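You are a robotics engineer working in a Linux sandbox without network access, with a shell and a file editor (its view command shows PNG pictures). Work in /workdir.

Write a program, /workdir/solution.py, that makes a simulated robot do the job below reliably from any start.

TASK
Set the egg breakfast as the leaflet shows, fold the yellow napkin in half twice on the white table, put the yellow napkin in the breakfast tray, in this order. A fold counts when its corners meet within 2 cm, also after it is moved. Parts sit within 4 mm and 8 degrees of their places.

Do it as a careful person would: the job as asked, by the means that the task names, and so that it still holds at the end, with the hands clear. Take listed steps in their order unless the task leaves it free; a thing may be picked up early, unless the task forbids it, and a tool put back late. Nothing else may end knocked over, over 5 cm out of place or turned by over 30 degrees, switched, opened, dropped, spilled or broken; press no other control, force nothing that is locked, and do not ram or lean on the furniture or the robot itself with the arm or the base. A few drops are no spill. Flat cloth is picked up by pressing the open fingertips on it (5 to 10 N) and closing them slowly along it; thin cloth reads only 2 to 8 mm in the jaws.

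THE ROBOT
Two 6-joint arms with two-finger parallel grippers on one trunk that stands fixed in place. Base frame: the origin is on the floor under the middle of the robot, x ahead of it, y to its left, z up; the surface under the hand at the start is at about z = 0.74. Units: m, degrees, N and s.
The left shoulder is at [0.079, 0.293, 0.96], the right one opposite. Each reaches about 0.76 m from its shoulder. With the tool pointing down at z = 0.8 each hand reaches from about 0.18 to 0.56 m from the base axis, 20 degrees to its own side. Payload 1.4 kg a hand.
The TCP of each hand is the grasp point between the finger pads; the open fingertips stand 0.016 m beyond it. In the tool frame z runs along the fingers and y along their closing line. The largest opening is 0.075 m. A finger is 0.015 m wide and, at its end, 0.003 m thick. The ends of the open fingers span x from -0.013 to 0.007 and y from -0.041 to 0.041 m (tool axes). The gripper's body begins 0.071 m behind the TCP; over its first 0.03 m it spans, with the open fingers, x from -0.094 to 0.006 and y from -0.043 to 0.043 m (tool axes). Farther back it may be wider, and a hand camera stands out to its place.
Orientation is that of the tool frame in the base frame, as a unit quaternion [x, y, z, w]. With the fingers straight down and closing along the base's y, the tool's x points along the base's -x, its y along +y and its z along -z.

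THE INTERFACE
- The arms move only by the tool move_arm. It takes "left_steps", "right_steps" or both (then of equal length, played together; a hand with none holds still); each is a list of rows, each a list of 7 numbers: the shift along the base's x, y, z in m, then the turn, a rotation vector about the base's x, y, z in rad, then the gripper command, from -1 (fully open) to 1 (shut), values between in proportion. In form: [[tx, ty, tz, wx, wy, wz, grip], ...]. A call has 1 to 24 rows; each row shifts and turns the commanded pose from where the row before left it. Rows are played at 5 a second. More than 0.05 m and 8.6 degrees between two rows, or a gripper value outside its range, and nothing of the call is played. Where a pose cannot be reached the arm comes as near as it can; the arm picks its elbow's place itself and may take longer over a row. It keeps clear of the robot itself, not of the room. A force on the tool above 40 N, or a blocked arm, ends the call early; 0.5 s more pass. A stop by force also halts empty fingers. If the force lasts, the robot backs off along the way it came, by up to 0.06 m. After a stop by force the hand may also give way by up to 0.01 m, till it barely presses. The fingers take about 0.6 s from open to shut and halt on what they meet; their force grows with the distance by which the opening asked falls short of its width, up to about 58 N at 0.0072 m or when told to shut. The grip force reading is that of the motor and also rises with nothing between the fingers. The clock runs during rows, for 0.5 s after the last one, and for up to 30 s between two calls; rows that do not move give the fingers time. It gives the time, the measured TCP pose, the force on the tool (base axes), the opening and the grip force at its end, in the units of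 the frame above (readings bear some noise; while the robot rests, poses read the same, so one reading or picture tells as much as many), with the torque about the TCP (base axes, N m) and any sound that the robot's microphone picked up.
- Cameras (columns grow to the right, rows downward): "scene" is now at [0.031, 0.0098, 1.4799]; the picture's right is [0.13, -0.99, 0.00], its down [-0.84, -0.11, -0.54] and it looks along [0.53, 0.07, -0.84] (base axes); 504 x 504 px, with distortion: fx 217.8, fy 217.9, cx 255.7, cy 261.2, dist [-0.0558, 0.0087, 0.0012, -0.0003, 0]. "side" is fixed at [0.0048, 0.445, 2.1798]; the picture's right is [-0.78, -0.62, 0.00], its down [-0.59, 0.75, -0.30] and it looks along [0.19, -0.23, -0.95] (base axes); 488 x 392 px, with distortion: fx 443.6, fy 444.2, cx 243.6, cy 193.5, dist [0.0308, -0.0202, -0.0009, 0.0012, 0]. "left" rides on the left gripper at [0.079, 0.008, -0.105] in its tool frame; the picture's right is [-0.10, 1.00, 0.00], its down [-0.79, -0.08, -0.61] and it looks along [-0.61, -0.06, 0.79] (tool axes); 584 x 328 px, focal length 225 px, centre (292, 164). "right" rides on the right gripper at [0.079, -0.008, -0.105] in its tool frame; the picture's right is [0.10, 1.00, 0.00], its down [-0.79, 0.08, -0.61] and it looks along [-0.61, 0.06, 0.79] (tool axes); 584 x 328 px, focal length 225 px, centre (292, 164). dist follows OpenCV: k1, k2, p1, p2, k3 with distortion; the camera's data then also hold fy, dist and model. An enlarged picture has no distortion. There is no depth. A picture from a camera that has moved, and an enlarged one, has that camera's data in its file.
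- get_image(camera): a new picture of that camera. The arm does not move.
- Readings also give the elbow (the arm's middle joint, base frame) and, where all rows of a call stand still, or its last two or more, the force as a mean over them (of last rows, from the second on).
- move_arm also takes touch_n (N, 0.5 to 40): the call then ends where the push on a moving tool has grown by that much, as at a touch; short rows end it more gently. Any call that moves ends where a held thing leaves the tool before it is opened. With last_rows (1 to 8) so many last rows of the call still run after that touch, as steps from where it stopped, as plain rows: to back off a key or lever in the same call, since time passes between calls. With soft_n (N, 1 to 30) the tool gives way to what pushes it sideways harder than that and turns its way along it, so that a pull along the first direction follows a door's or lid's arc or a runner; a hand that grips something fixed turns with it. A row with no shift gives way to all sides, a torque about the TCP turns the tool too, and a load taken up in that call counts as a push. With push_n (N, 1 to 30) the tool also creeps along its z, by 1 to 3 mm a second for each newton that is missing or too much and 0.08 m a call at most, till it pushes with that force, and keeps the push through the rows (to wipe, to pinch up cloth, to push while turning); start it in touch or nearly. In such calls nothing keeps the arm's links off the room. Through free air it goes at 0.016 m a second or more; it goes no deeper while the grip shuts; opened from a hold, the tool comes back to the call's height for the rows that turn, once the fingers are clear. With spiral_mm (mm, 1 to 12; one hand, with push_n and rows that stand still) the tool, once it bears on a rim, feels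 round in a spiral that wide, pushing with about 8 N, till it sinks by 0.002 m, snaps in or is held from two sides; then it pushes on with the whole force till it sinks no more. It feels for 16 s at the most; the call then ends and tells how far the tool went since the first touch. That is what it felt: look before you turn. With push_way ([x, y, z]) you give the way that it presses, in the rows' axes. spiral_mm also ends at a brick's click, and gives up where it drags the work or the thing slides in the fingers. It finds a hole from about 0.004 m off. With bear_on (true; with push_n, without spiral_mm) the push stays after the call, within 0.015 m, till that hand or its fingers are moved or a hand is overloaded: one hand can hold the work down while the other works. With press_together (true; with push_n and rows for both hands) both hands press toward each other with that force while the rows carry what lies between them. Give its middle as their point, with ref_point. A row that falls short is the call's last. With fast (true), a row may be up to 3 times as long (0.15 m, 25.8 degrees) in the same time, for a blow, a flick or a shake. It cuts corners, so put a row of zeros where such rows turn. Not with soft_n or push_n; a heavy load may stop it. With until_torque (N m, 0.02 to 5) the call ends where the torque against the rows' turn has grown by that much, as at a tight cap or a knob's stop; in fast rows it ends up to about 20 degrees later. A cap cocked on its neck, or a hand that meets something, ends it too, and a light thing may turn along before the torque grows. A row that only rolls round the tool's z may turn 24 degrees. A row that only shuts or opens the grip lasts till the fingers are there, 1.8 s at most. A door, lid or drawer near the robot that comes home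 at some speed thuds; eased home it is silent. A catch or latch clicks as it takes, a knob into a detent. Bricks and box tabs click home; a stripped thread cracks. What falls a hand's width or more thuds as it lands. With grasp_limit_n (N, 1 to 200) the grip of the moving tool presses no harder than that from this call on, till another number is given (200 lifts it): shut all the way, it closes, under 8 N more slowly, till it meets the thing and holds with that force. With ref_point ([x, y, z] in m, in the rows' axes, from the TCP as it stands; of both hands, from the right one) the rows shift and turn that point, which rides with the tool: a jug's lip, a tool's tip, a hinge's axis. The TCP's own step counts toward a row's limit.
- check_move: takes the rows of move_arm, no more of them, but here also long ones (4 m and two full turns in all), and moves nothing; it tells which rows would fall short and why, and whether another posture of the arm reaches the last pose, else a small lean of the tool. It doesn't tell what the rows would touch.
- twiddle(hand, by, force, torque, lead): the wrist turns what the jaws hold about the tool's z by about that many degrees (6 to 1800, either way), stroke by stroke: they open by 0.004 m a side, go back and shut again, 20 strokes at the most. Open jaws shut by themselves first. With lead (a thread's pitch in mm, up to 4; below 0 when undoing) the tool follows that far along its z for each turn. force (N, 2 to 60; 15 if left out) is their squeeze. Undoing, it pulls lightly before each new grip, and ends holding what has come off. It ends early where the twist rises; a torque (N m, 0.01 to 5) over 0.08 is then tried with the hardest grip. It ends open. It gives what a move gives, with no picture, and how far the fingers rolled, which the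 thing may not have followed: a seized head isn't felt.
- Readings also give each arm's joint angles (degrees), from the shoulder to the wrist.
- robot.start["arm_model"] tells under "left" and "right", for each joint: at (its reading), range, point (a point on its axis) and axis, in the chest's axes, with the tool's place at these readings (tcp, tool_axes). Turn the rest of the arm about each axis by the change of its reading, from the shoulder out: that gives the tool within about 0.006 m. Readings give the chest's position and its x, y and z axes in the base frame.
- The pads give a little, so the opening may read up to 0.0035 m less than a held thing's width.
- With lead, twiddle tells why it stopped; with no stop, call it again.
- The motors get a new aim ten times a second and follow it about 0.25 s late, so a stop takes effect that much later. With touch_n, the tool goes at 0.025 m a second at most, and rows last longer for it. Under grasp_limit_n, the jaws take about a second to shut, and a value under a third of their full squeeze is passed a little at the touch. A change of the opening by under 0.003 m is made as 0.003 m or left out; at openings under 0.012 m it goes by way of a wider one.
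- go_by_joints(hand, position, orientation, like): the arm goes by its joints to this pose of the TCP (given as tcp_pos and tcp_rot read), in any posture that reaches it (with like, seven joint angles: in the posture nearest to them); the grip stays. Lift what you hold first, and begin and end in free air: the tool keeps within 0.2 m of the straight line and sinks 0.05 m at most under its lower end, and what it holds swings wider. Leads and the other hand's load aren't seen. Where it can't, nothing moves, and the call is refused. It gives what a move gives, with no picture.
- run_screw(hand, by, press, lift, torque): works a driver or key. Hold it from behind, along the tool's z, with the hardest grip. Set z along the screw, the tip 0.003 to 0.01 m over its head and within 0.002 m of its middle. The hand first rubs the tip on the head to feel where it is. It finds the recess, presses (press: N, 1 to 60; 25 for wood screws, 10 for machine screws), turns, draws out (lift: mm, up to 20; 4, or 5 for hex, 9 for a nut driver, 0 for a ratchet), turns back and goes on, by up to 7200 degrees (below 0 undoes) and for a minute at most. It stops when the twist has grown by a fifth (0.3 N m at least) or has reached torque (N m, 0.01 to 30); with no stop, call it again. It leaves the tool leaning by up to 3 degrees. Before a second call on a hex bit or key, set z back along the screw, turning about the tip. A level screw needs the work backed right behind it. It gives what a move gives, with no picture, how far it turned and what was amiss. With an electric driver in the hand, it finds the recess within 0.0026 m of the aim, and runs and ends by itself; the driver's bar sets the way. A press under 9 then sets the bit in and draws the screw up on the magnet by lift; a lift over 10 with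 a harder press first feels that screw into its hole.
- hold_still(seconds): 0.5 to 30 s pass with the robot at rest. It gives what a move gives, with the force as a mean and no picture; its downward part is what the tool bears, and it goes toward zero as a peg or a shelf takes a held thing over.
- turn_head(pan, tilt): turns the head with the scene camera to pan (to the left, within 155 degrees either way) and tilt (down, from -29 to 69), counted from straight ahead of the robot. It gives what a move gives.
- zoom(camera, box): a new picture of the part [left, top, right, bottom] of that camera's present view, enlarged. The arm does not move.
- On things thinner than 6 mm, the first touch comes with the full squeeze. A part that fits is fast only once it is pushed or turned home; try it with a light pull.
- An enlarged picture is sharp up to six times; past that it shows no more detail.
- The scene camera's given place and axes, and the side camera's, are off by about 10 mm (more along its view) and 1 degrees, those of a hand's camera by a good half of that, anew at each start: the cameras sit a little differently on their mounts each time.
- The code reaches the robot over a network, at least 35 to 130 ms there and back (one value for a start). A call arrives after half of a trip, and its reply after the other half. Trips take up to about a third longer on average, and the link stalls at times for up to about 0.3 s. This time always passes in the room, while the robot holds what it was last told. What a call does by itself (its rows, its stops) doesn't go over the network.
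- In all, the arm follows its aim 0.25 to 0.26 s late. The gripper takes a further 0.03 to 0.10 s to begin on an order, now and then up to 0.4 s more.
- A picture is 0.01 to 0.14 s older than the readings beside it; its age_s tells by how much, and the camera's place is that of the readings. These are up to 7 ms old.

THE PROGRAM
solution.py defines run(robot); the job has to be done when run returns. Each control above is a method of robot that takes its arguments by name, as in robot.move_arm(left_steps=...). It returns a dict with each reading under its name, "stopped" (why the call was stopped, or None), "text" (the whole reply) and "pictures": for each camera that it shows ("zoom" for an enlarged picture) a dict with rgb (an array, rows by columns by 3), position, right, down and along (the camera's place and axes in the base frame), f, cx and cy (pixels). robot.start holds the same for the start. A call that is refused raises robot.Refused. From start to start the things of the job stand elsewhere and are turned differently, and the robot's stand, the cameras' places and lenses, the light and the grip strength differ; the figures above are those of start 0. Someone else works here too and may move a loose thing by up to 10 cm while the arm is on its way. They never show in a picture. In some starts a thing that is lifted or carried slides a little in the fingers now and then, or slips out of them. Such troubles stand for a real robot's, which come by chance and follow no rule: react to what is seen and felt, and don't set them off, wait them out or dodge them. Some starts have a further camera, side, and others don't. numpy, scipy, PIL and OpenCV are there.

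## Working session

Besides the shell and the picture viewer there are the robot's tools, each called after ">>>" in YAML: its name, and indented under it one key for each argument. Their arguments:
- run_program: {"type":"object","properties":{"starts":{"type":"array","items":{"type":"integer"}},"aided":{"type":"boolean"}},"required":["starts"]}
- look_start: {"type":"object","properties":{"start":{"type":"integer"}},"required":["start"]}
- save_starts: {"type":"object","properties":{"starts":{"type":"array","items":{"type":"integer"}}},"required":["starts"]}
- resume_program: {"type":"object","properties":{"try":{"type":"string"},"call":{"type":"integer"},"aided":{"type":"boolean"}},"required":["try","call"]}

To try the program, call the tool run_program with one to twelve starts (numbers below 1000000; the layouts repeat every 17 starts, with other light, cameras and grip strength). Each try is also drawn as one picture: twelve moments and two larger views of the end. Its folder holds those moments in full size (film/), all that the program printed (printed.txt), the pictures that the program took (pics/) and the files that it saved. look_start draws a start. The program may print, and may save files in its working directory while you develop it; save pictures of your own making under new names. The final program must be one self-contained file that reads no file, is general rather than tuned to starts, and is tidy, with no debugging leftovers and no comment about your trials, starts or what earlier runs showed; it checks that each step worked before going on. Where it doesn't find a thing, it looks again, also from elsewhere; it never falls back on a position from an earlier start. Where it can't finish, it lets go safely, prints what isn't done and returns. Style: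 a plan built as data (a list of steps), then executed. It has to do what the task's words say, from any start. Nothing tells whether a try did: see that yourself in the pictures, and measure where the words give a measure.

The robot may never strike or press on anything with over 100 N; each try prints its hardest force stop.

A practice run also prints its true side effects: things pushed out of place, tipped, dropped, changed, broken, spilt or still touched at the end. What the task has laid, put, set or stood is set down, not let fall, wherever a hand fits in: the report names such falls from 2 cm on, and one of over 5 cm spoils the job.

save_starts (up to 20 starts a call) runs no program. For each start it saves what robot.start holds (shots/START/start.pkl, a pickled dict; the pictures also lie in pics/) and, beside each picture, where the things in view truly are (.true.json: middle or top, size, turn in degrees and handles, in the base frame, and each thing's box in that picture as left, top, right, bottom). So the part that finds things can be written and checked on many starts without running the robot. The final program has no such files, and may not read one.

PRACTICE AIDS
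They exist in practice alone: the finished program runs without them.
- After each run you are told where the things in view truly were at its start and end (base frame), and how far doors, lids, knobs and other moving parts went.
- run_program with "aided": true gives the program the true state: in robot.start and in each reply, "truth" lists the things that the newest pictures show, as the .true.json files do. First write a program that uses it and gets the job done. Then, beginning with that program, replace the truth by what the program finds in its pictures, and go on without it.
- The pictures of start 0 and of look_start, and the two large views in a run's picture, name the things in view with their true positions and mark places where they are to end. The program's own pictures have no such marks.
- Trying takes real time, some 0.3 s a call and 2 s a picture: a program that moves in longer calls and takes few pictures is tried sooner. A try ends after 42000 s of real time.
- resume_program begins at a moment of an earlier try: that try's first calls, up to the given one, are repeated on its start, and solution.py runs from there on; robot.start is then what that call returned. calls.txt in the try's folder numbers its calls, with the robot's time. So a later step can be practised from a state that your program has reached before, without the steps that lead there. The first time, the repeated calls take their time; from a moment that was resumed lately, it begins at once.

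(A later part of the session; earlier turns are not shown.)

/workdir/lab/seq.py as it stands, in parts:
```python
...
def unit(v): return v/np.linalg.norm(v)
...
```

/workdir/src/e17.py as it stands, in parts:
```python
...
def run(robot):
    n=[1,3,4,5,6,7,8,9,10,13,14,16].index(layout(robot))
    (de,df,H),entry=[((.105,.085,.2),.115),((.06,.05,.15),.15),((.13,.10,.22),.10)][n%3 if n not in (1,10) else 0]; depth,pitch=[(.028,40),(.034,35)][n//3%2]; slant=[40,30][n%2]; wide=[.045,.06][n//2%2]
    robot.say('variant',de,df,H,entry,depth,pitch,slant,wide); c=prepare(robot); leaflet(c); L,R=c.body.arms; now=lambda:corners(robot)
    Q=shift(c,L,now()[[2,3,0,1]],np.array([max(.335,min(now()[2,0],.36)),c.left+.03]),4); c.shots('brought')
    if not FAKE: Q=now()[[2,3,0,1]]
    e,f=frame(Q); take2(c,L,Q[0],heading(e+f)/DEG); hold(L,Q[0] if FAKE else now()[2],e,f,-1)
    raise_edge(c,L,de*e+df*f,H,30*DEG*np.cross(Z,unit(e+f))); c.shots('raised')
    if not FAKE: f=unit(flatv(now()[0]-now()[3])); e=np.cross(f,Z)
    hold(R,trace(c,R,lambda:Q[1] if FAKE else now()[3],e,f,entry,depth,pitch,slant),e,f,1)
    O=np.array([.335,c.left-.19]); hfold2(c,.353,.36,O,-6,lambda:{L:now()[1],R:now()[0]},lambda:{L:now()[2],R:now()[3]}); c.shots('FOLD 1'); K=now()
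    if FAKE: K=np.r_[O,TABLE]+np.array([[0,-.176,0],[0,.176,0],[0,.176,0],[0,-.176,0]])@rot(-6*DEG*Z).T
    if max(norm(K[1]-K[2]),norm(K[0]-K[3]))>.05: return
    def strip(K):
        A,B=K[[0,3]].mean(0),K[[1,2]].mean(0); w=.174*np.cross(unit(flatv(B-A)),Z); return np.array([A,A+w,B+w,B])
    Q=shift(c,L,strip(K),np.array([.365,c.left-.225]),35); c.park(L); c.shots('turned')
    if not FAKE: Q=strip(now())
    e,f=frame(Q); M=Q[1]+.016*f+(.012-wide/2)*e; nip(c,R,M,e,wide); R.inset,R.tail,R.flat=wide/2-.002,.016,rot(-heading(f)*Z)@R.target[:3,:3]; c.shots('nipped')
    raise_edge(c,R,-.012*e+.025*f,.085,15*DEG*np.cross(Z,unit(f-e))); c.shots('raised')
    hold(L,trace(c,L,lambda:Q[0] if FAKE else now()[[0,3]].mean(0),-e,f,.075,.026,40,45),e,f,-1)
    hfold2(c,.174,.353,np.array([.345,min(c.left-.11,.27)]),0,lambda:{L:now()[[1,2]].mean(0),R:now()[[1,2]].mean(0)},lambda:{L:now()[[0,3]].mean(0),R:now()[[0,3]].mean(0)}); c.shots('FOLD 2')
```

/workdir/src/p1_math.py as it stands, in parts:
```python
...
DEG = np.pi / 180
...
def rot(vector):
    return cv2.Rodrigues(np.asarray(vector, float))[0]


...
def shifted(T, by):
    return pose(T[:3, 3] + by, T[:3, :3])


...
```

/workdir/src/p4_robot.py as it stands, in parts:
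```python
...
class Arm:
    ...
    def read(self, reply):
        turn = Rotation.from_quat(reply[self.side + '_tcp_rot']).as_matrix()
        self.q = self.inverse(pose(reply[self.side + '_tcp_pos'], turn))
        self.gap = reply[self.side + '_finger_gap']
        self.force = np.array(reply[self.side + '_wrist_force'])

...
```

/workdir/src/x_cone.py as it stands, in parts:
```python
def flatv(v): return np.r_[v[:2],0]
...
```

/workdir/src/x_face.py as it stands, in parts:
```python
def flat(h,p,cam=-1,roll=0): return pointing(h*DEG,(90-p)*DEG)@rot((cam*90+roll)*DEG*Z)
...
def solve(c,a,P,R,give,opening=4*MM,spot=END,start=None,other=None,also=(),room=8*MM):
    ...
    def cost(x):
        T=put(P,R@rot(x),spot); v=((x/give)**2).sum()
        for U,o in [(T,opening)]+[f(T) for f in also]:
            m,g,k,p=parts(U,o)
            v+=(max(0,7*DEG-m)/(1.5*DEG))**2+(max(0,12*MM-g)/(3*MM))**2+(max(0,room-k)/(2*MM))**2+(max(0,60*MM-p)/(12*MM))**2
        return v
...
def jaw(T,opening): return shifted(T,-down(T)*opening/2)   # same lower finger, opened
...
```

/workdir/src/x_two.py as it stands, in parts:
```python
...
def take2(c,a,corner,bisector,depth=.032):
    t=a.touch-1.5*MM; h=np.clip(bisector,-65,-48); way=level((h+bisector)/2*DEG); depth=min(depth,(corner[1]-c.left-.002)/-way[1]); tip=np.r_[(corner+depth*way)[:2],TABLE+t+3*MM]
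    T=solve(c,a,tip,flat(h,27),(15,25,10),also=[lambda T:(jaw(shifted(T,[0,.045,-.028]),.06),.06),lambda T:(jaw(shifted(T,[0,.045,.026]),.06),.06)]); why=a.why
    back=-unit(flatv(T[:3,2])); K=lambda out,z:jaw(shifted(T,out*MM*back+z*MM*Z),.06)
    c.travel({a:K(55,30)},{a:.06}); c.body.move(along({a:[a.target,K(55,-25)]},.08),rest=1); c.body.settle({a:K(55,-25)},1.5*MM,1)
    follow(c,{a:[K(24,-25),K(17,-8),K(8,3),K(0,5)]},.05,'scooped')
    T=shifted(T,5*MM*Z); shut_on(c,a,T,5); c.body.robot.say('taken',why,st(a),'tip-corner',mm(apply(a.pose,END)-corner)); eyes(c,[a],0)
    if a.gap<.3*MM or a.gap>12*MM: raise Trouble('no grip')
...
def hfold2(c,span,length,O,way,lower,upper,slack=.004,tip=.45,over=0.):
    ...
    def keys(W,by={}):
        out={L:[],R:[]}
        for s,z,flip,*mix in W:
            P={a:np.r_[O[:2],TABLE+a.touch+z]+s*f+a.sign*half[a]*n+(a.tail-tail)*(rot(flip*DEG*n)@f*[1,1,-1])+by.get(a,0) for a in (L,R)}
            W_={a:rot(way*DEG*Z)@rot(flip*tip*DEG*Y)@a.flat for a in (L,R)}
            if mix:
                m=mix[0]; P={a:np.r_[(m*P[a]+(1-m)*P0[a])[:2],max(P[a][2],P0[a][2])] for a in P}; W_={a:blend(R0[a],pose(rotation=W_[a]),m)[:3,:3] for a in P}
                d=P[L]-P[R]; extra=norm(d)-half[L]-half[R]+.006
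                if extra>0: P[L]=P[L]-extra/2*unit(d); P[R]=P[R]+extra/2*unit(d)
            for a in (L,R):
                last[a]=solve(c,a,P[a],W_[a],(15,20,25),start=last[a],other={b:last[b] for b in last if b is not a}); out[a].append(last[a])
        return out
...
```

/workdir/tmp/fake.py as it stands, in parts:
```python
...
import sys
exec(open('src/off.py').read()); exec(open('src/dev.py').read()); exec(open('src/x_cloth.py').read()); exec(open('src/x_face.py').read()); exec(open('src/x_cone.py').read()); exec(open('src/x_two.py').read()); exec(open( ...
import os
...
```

```bash
cd /workdir && sed -i 's/(max(0,60\*MM-p)\/(12\*MM))\*\*2/(max(0,35*MM-p)\/(8*MM))**2/' src/x_face.py && (N=20000 python3 tmp/fake.py src/e17.py 4 6 8 10 > tmp/a.txt 2>&1 & N=20000 python3 tmp/fake.py src/e17.py 13 14 16 3 > tmp/b.txt 2>&1; wait); cat tmp/a.txt tmp/b.txt | grep -E "variant|Trouble|Error|J[1-9][0-9]|m-|m[0-3] |g-|g[0-9] |plan" | sed -E "s/\('z[0-9.]+ F0 g2.0', \[0, 0, 0\], //g" | cut -c1-210
```

```text
4 [0 t=0 r=0] variant 0.13 0.1 0.22 0.1 0.028 40 40 0.06
[2 t=6 r=1] plan J0.6 turn -3 -5 bulge 0 [ 248.5 -106.7    0. ] [458.5 305.3 740. ] [574.3 363.9 740. ]
[21 t=54 r=5] trace grip [r h42 p40 x[0, 0, 0] m10 g12 c24 a130 J0]cam1 z32.3 F0 g2.0 dz -4.0 z17.3 F0 g2.0 corner-tip [-27.4 -24.7  -7. ] now [-27.4 -24.7  -7. ]
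[27 t=73 r=10] let go m13 g6 ['[l h-56 p27 x[0, 0, 0] m17 g73 c109 a192 J0]'), '[r h27 p43 x[0, 0, 0] m15 g13 c52 a156 J0]')]
[29 t=80 r=11] plan J4.4 turn -49 -48 bulge -0.08 [ 84.2 227.4   0. ] [400.8 322.4 740. ] [590.4 324.5 740. ]
[47 t=128 r=16] entered m11 g59 ['[l h-24 p40 x[0, -12, 12] m7 g23 c23 a58 J17]')]
[48 t=129 r=16] traced m13 g67 ['[l h-24 p40 x[0, -12, 12] m7 g23 c23 a58 J17]')]
[50 t=132 r=16] trace grip [l h-24 p39 x[0, 12, -4] m8 g29 c8 a60 J10]cam-1 z31.6 F0 g2.0 dz -4.0 z16.8 F0 g2.0 corner-tip [-35.2   3.9  -7. ] now [-35.2   3.9  -7. ]
[51 t=138 r=17] hung m6 g41 ['[l h-40 p50 x[19, -30, 7] m6 g218 c204 a121 J4]'), '[r h58 p43 x[-43, -31, 6] m7 g218 c190 a109 J11]')]
[52 t=142 r=20] laid half m6 g205 ['[l h-68 p56 x[11, -18, 0] m8 g313 c153 a121 J1]'), '[r h41 p39 x[-46, -44, 21] m6 g240 c115 a108 J15]')]
6 [0 t=0 r=0] variant 0.06 0.05 0.15 0.15 0.034 35 40 0.045
[2 t=7 r=1] plan J0.4 turn -0 -2 bulge 0 [ 243.8 -117.     0. ] [493.8 217.  740. ] [575.1 265.7 740. ]
[10 t=28 r=3] scooped m23 g3 ['[l h-48 p27 x[0, 0, 0] m23 g28 c62 a480 J0]')]
[21 t=54 r=5] trace grip [r h44 p39 x[4, 1, 1] m12 g13 c20 a153 J0]cam1 z32.4 F0 g2.0 dz -4.0 z17.0 F0 g2.0 corner-tip [-33.3 -24.9  -7. ] now [-33.3 -24.9  -7. ]
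[27 t=73 r=10] let go m16 g7 ['[l h-56 p27 x[0, 0, 0] m24 g40 c110 a265 J0]'), '[r h26 p42 x[0, 0, 0] m16 g13 c54 a242 J0]')]
[29 t=80 r=11] plan J4.6 turn -49 -48 bulge -0.08 [ 84.2 227.4   0. ] [400.8 222.4 740. ] [590.4 224.5 740. ]
[51 t=133 r=15] trace grip [l h-12 p34 x[6, 3, 0] m8 g14 c10 a67 J2]cam-1 z32.8 F0 g2.0 dz -4.0 z15.8 F0 g2.0 corner-tip [-35.2   3.9  -7. ] now [-35.2   3.9  -7. ]
[53 t=139 r=17] hung m6 g18 ['[l h-42 p51 x[11, -20, 1] m7 g214 c235 a153 J2]'), '[r h48 p45 x[-34, -55, -8] m8 g207 c235 a115 J13]')]
[54 t=143 r=19] laid half m7 g202 ['[l h-72 p54 x[4, -7, -1] m7 g314 c200 a131 J0]'), '[r h40 p41 x[-37, -65, -1] m7 g234 c163 a116 J16]')]
8 [0 t=0 r=0] variant 0.105 0.085 0.2 0.115 0.028 40 40 0.06
[2 t=6 r=1] plan J0.5 turn 1 -1 bulge 0 [ 215.7 -124.7    0. ] [507.7 366.3 740. ] [548.7 412.  740. ]
[21 t=53 r=4] trace grip [r h44 p40 x[0, 2, 0] m8 g12 c23 a119 J0]cam1 z32.3 F0 g2.0 dz -4.0 z17.3 F0 g2.0 corner-tip [-27.3 -24.7  -7. ] now [-27.3 -24.7  -7. ]
[27 t=72 r=11] let go m7 g9 ['[l h-53 p28 x[0, 0, 0] m7 g107 c109 a168 J0]'), '[r h33 p42 x[0, 0, 0] m11 g21 c53 a129 J0]')]
[29 t=79 r=11] plan J4.6 turn -49 -48 bulge -0.08 [ 84.2 227.4   0. ] [400.8 372.4 740. ] [590.4 374.5 740. ]
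[47 t=125 r=17] entered m12 g69 ['[l h-6 p36 x[-4, 2, -5] m7 g12 c17 a30 J41]')]
[48 t=127 r=17] traced m16 g80 ['[l h-6 p36 x[-4, 2, -5] m7 g12 c17 a30 J41]')]
[50 t=130 r=17] trace grip [l h-23 p42 x[-4, 10, -13] m8 g38 c8 a56 J16]cam-1 z29.9 F0 g2.0 dz -4.0 z17.4 F0 g2.0 corner-tip [-35.2   3.9  -7. ] now [-35.2   3.9  -7. ]
[52 t=139 r=21] laid half m7 g176 ['[l h-72 p45 x[21, -3, -1] m7 g313 c160 a137 J2]'), '[r h31 p34 x[-29, -53, 0] m7 g222 c142 a110 J11]')]
10 [0 t=0 r=0] variant 0.13 0.1 0.22 0.1 0.028 40 40 0.045
[2 t=7 r=1] plan J0.1 turn 4 3 bulge 0 [ 209.7 -109.7    0. ] [552.7 188.3 740. ] [557.8 240.8 740. ]
[21 t=53 r=5] trace grip [r h43 p40 x[0, 0, 0] m20 g25 c24 a206 J0]cam1 z32.3 F0 g2.0 dz -4.0 z17.3 F0 g2.0 corner-tip [-26.8 -25.3  -7. ] now [-26.8 -25.3  -7. ]
[29 t=79 r=11] plan J5.1 turn -49 -48 bulge -0.08 [ 84.2 227.4   0. ] [400.8 172.4 740. ] [590.4 174.5 740. ]
[51 t=133 r=16] trace grip [l h-15 p32 x[8, 5, 4] m9 g17 c9 a69 J2]cam-1 z32.9 F0 g2.0 dz -4.0 z15.4 F0 g2.0 corner-tip [-35.2   3.9  -7. ] now [-35.2   3.9  -7. ]
[53 t=139 r=18] hung m6 g14 ['[l h-55 p48 x[9, -14, 0] m7 g213 c270 a146 J1]'), '[r h52 p52 x[-31, -53, -6] m7 g226 c270 a117 J11]')]
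[54 t=144 r=20] laid half m7 g200 ['[l h-78 p50 x[2, -5, 0] m7 g314 c193 a140 J0]'), '[r h44 p48 x[-34, -62, 0] m7 g249 c198 a116 J15]')]
13 [0 t=0 r=0] variant 0.105 0.085 0.2 0.115 0.034 35 30 0.045
[1 t=5 r=1] plan J0.8 turn 4 2 bulge 0 [ 209.8 -159.4    0. ] [449.8 213.6 740. ] [551.  289.2 740. ]
[20 t=53 r=5] trace grip [r h35 p39 x[4, 2, -4] m8 g12 c23 a141 J1]cam1 z32.4 F0 g2.0 dz -4.0 z17.2 F0 g2.0 corner-tip [-33.2 -25.1  -7. ] now [-33.2 -25.1  -7. ]
[28 t=79 r=11] plan J4.4 turn -49 -48 bulge -0.08 [ 84.2 227.4   0. ] [400.8 272.4 740. ] [590.4 274.5 740. ]
[50 t=132 r=16] trace grip [l h-12 p38 x[2, 3, -3] m10 g23 c15 a66 J3]cam-1 z32.3 F0 g2.0 dz -4.0 z16.7 F0 g2.0 corner-tip [-35.2   3.9  -7. ] now [-35.2   3.9  -7. ]
[51 t=137 r=18] hung m4 g31 ['[l h-34 p54 x[14, -25, 1] m7 g218 c204 a141 J2]'), '[r h38 p40 x[-33, -53, 1] m8 g187 c204 a91 J12]')]
[52 t=141 r=19] laid half m7 g190 ['[l h-68 p58 x[7, -11, 1] m7 g314 c173 a119 J1]'), '[r h35 p37 x[-35, -62, 1] m8 g226 c148 a116 J15]')]
14 [0 t=0 r=0] variant 0.105 0.085 0.2 0.115 0.034 35 40 0.06
[2 t=6 r=1] plan J0.5 turn 4 2 bulge 0 [ 234.8 -109.3    0. ] [524.8 313.7 740. ] [574.  390.1 740. ]
[21 t=52 r=5] trace grip [r h44 p37 x[2, 1, 0] m11 g12 c17 a131 J0]cam1 z32.6 F0 g2.0 dz -4.0 z16.6 F0 g2.0 corner-tip [-33.2 -25.1  -7. ] now [-33.2 -25.1  -7. ]
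[27 t=72 r=11] let go m13 g5 ['[l h-56 p27 x[0, 0, 0] m16 g74 c110 a197 J0]'), '[r h18 p48 x[6, 6, 3] m15 g12 c50 a142 J0]')]
[29 t=79 r=12] plan J4.4 turn -49 -48 bulge -0.08 [ 84.2 227.4   0. ] [400.8 322.4 740. ] [590.4 324.5 740. ]
[47 t=126 r=17] entered m11 g59 ['[l h-24 p40 x[0, -12, 12] m7 g23 c23 a58 J17]')]
[48 t=127 r=17] traced m13 g67 ['[l h-24 p40 x[0, -12, 12] m7 g23 c23 a58 J17]')]
[50 t=131 r=17] trace grip [l h-24 p39 x[0, 12, -4] m8 g29 c8 a60 J10]cam-1 z31.6 F0 g2.0 dz -4.0 z16.8 F0 g2.0 corner-tip [-35.2   3.9  -7. ] now [-35.2   3.9  -7. ]
[51 t=136 r=19] hung m6 g41 ['[l h-40 p50 x[19, -30, 7] m6 g218 c235 a121 J4]'), '[r h58 p43 x[-43, -31, 6] m7 g218 c235 a109 J11]')]
[52 t=140 r=20] laid half m1 g205 ['[l h-70 p52 x[13, -15, 0] m7 g314 c181 a128 J1]'), '[r h34 p35 x[-34, -59, 0] m7 g224 c154 a109 J14]')]
16 [0 t=0 r=0] variant 0.13 0.1 0.22 0.1 0.034 35 30 0.06
[2 t=7 r=1] plan J1.6 turn 13 11 bulge 0 [ 236.1 -172.3    0. ] [557.1 139.7 740. ] [600.4 217.6 740. ]
[10 t=28 r=3] scooped m23 g4 ['[l h-48 p27 x[0, 0, 0] m23 g29 c62 a480 J0]')]
[21 t=54 r=5] trace grip [r h33 p37 x[2, 1, 0] m9 g12 c18 a201 J0]cam1 z32.6 F0 g2.0 dz -4.0 z16.6 F0 g2.0 corner-tip [-33.3 -25.   -7. ] now [-33.3 -25.   -7. ]
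[29 t=81 r=11] plan J5.1 turn -49 -48 bulge -0.08 [ 84.2 227.4   0. ] [400.8 172.4 740. ] [590.4 174.5 740. ]
[51 t=135 r=16] trace grip [l h-14 p32 x[8, 5, 4] m8 g16 c9 a64 J3]cam-1 z32.9 F0 g2.0 dz -4.0 z15.4 F0 g2.0 corner-tip [-35.2   3.9  -7. ] now [-35.2   3.9  -7. ]
[53 t=141 r=18] hung m6 g13 ['[l h-55 p48 x[9, -13, 1] m7 g213 c235 a123 J1]'), '[r h51 p52 x[-32, -53, -2] m7 g223 c235 a109 J12]')]
[54 t=146 r=19] laid half m7 g202 ['[l h-78 p50 x[2, -4, 0] m7 g314 c193 a135 J0]'), '[r h46 p47 x[-35, -62, -3] m7 g248 c150 a109 J15]')]
3 [0 t=0 r=0] variant 0.105 0.085 0.2 0.115 0.028 40 30 0.045
[2 t=6 r=1] plan J0.4 turn 2 3 bulge 0 [ 239.2 -126.1    0. ] [537.2 320.9 740. ] [579.3 373.9 740. ]
[21 t=52 r=5] trace grip [r h38 p37 x[-3, 3, -2] m8 g20 c20 a134 J0]cam1 z32.6 F0 g2.0 dz -4.0 z16.8 F0 g2.0 corner-tip [-26.1 -26.1  -7. ] now [-26.1 -26.1  -7. ]
[27 t=71 r=12] let go m7 g5 ['[l h-59 p27 x[0, 0, 0] m12 g81 c112 a190 J0]'), '[r h27 p37 x[-1, 0, -2] m7 g12 c66 a155 J0]')]
[29 t=78 r=13] plan J4.4 turn -49 -48 bulge -0.08 [ 84.2 227.4   0. ] [400.8 322.4 740. ] [590.4 324.5 740. ]
[47 t=125 r=18] entered m10 g61 ['[l h-17 p38 x[-2, -6, 7] m9 g16 c21 a65 J10]')]
[48 t=126 r=18] traced m11 g67 ['[l h-17 p38 x[-2, -6, 7] m9 g16 c21 a65 J10]')]
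[50 t=129 r=18] trace grip [l h-15 p40 x[0, 5, 1] m7 g32 c21 a63 J6]cam-1 z32.2 F0 g2.0 dz -4.0 z17.2 F0 g2.0 corner-tip [-35.2   3.9  -7. ] now [-35.2   3.9  -7. ]
[51 t=134 r=19] hung m5 g42 ['[l h-35 p54 x[15, -28, 2] m7 g220 c270 a122 J3]'), '[r h50 p43 x[-38, -39, 1] m7 g206 c270 a112 J10]')]
[52 t=139 r=21] laid half m7 g209 ['[l h-67 p58 x[9, -14, 1] m8 g314 c196 a120 J1]'), '[r h35 p36 x[-33, -58, -1] m10 g226 c157 a116 J13]')]
```

```bash
cd /workdir && python3 - <<'E'
s=open('src/x_two.py').read()
s=s.replace("also=[lambda T:(jaw(shifted(T,[0,.045,-.028]),.06),.06),lambda T:(jaw(shifted(T,[0,.045,.026]),.06),.06)]); why","also=[lambda T,z=z:(jaw(shifted(T,z*Z-.055*unit(flatv(T[:3,2]))),.06),.06) for z in (-.025,.03)]); why")
s=s.replace("rot(flip*tip*DEG*Y)@a.flat","rot(flip*tip*DEG*Y*(abs(a.flat[2,1])>.4))@a.flat")
open('src/x_two.py','w').write(s)
s=open('src/e17.py').read()
s=s.replace("max(.335,min","max(.335 if c.left>.38 else .345,min").replace("O=np.array([.335,","O=np.array([.35,")
open('src/e17.py','w').write(s)
E
N=20000 python3 tmp/fake.py src/e17.py 6 | grep -E "Trouble|Error|J[1-9][0-9]|m-|m[0-3] |g-|g[0-9] " | cut -c1-200; ./build.sh src/x_cloth.py src/x_face.py src/x_cone.py src/x_two.py src/e17.py
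```

```text
[21 t=54 r=6] trace grip [r h44 p36 x[1, -1, 0] m16 g25 c16 a166 J0]cam1 z32.7 F0 g2.0 dz -4.0 z16.4 F0 g2.0 corner-tip [-32.  -26.6  -7. ] now [-32.  -26.6  -7. ]
[51 t=133 r=17] trace grip [l h-10 p34 x[6, 1, 1] m8 g16 c13 a68 J2]cam-1 z32.8 F0 g2.0 dz -4.0 z15.9 F0 g2.0 corner-tip [-35.2   3.9  -7. ] now [-35.2   3.9  -7. ]
1335 solution.py
```

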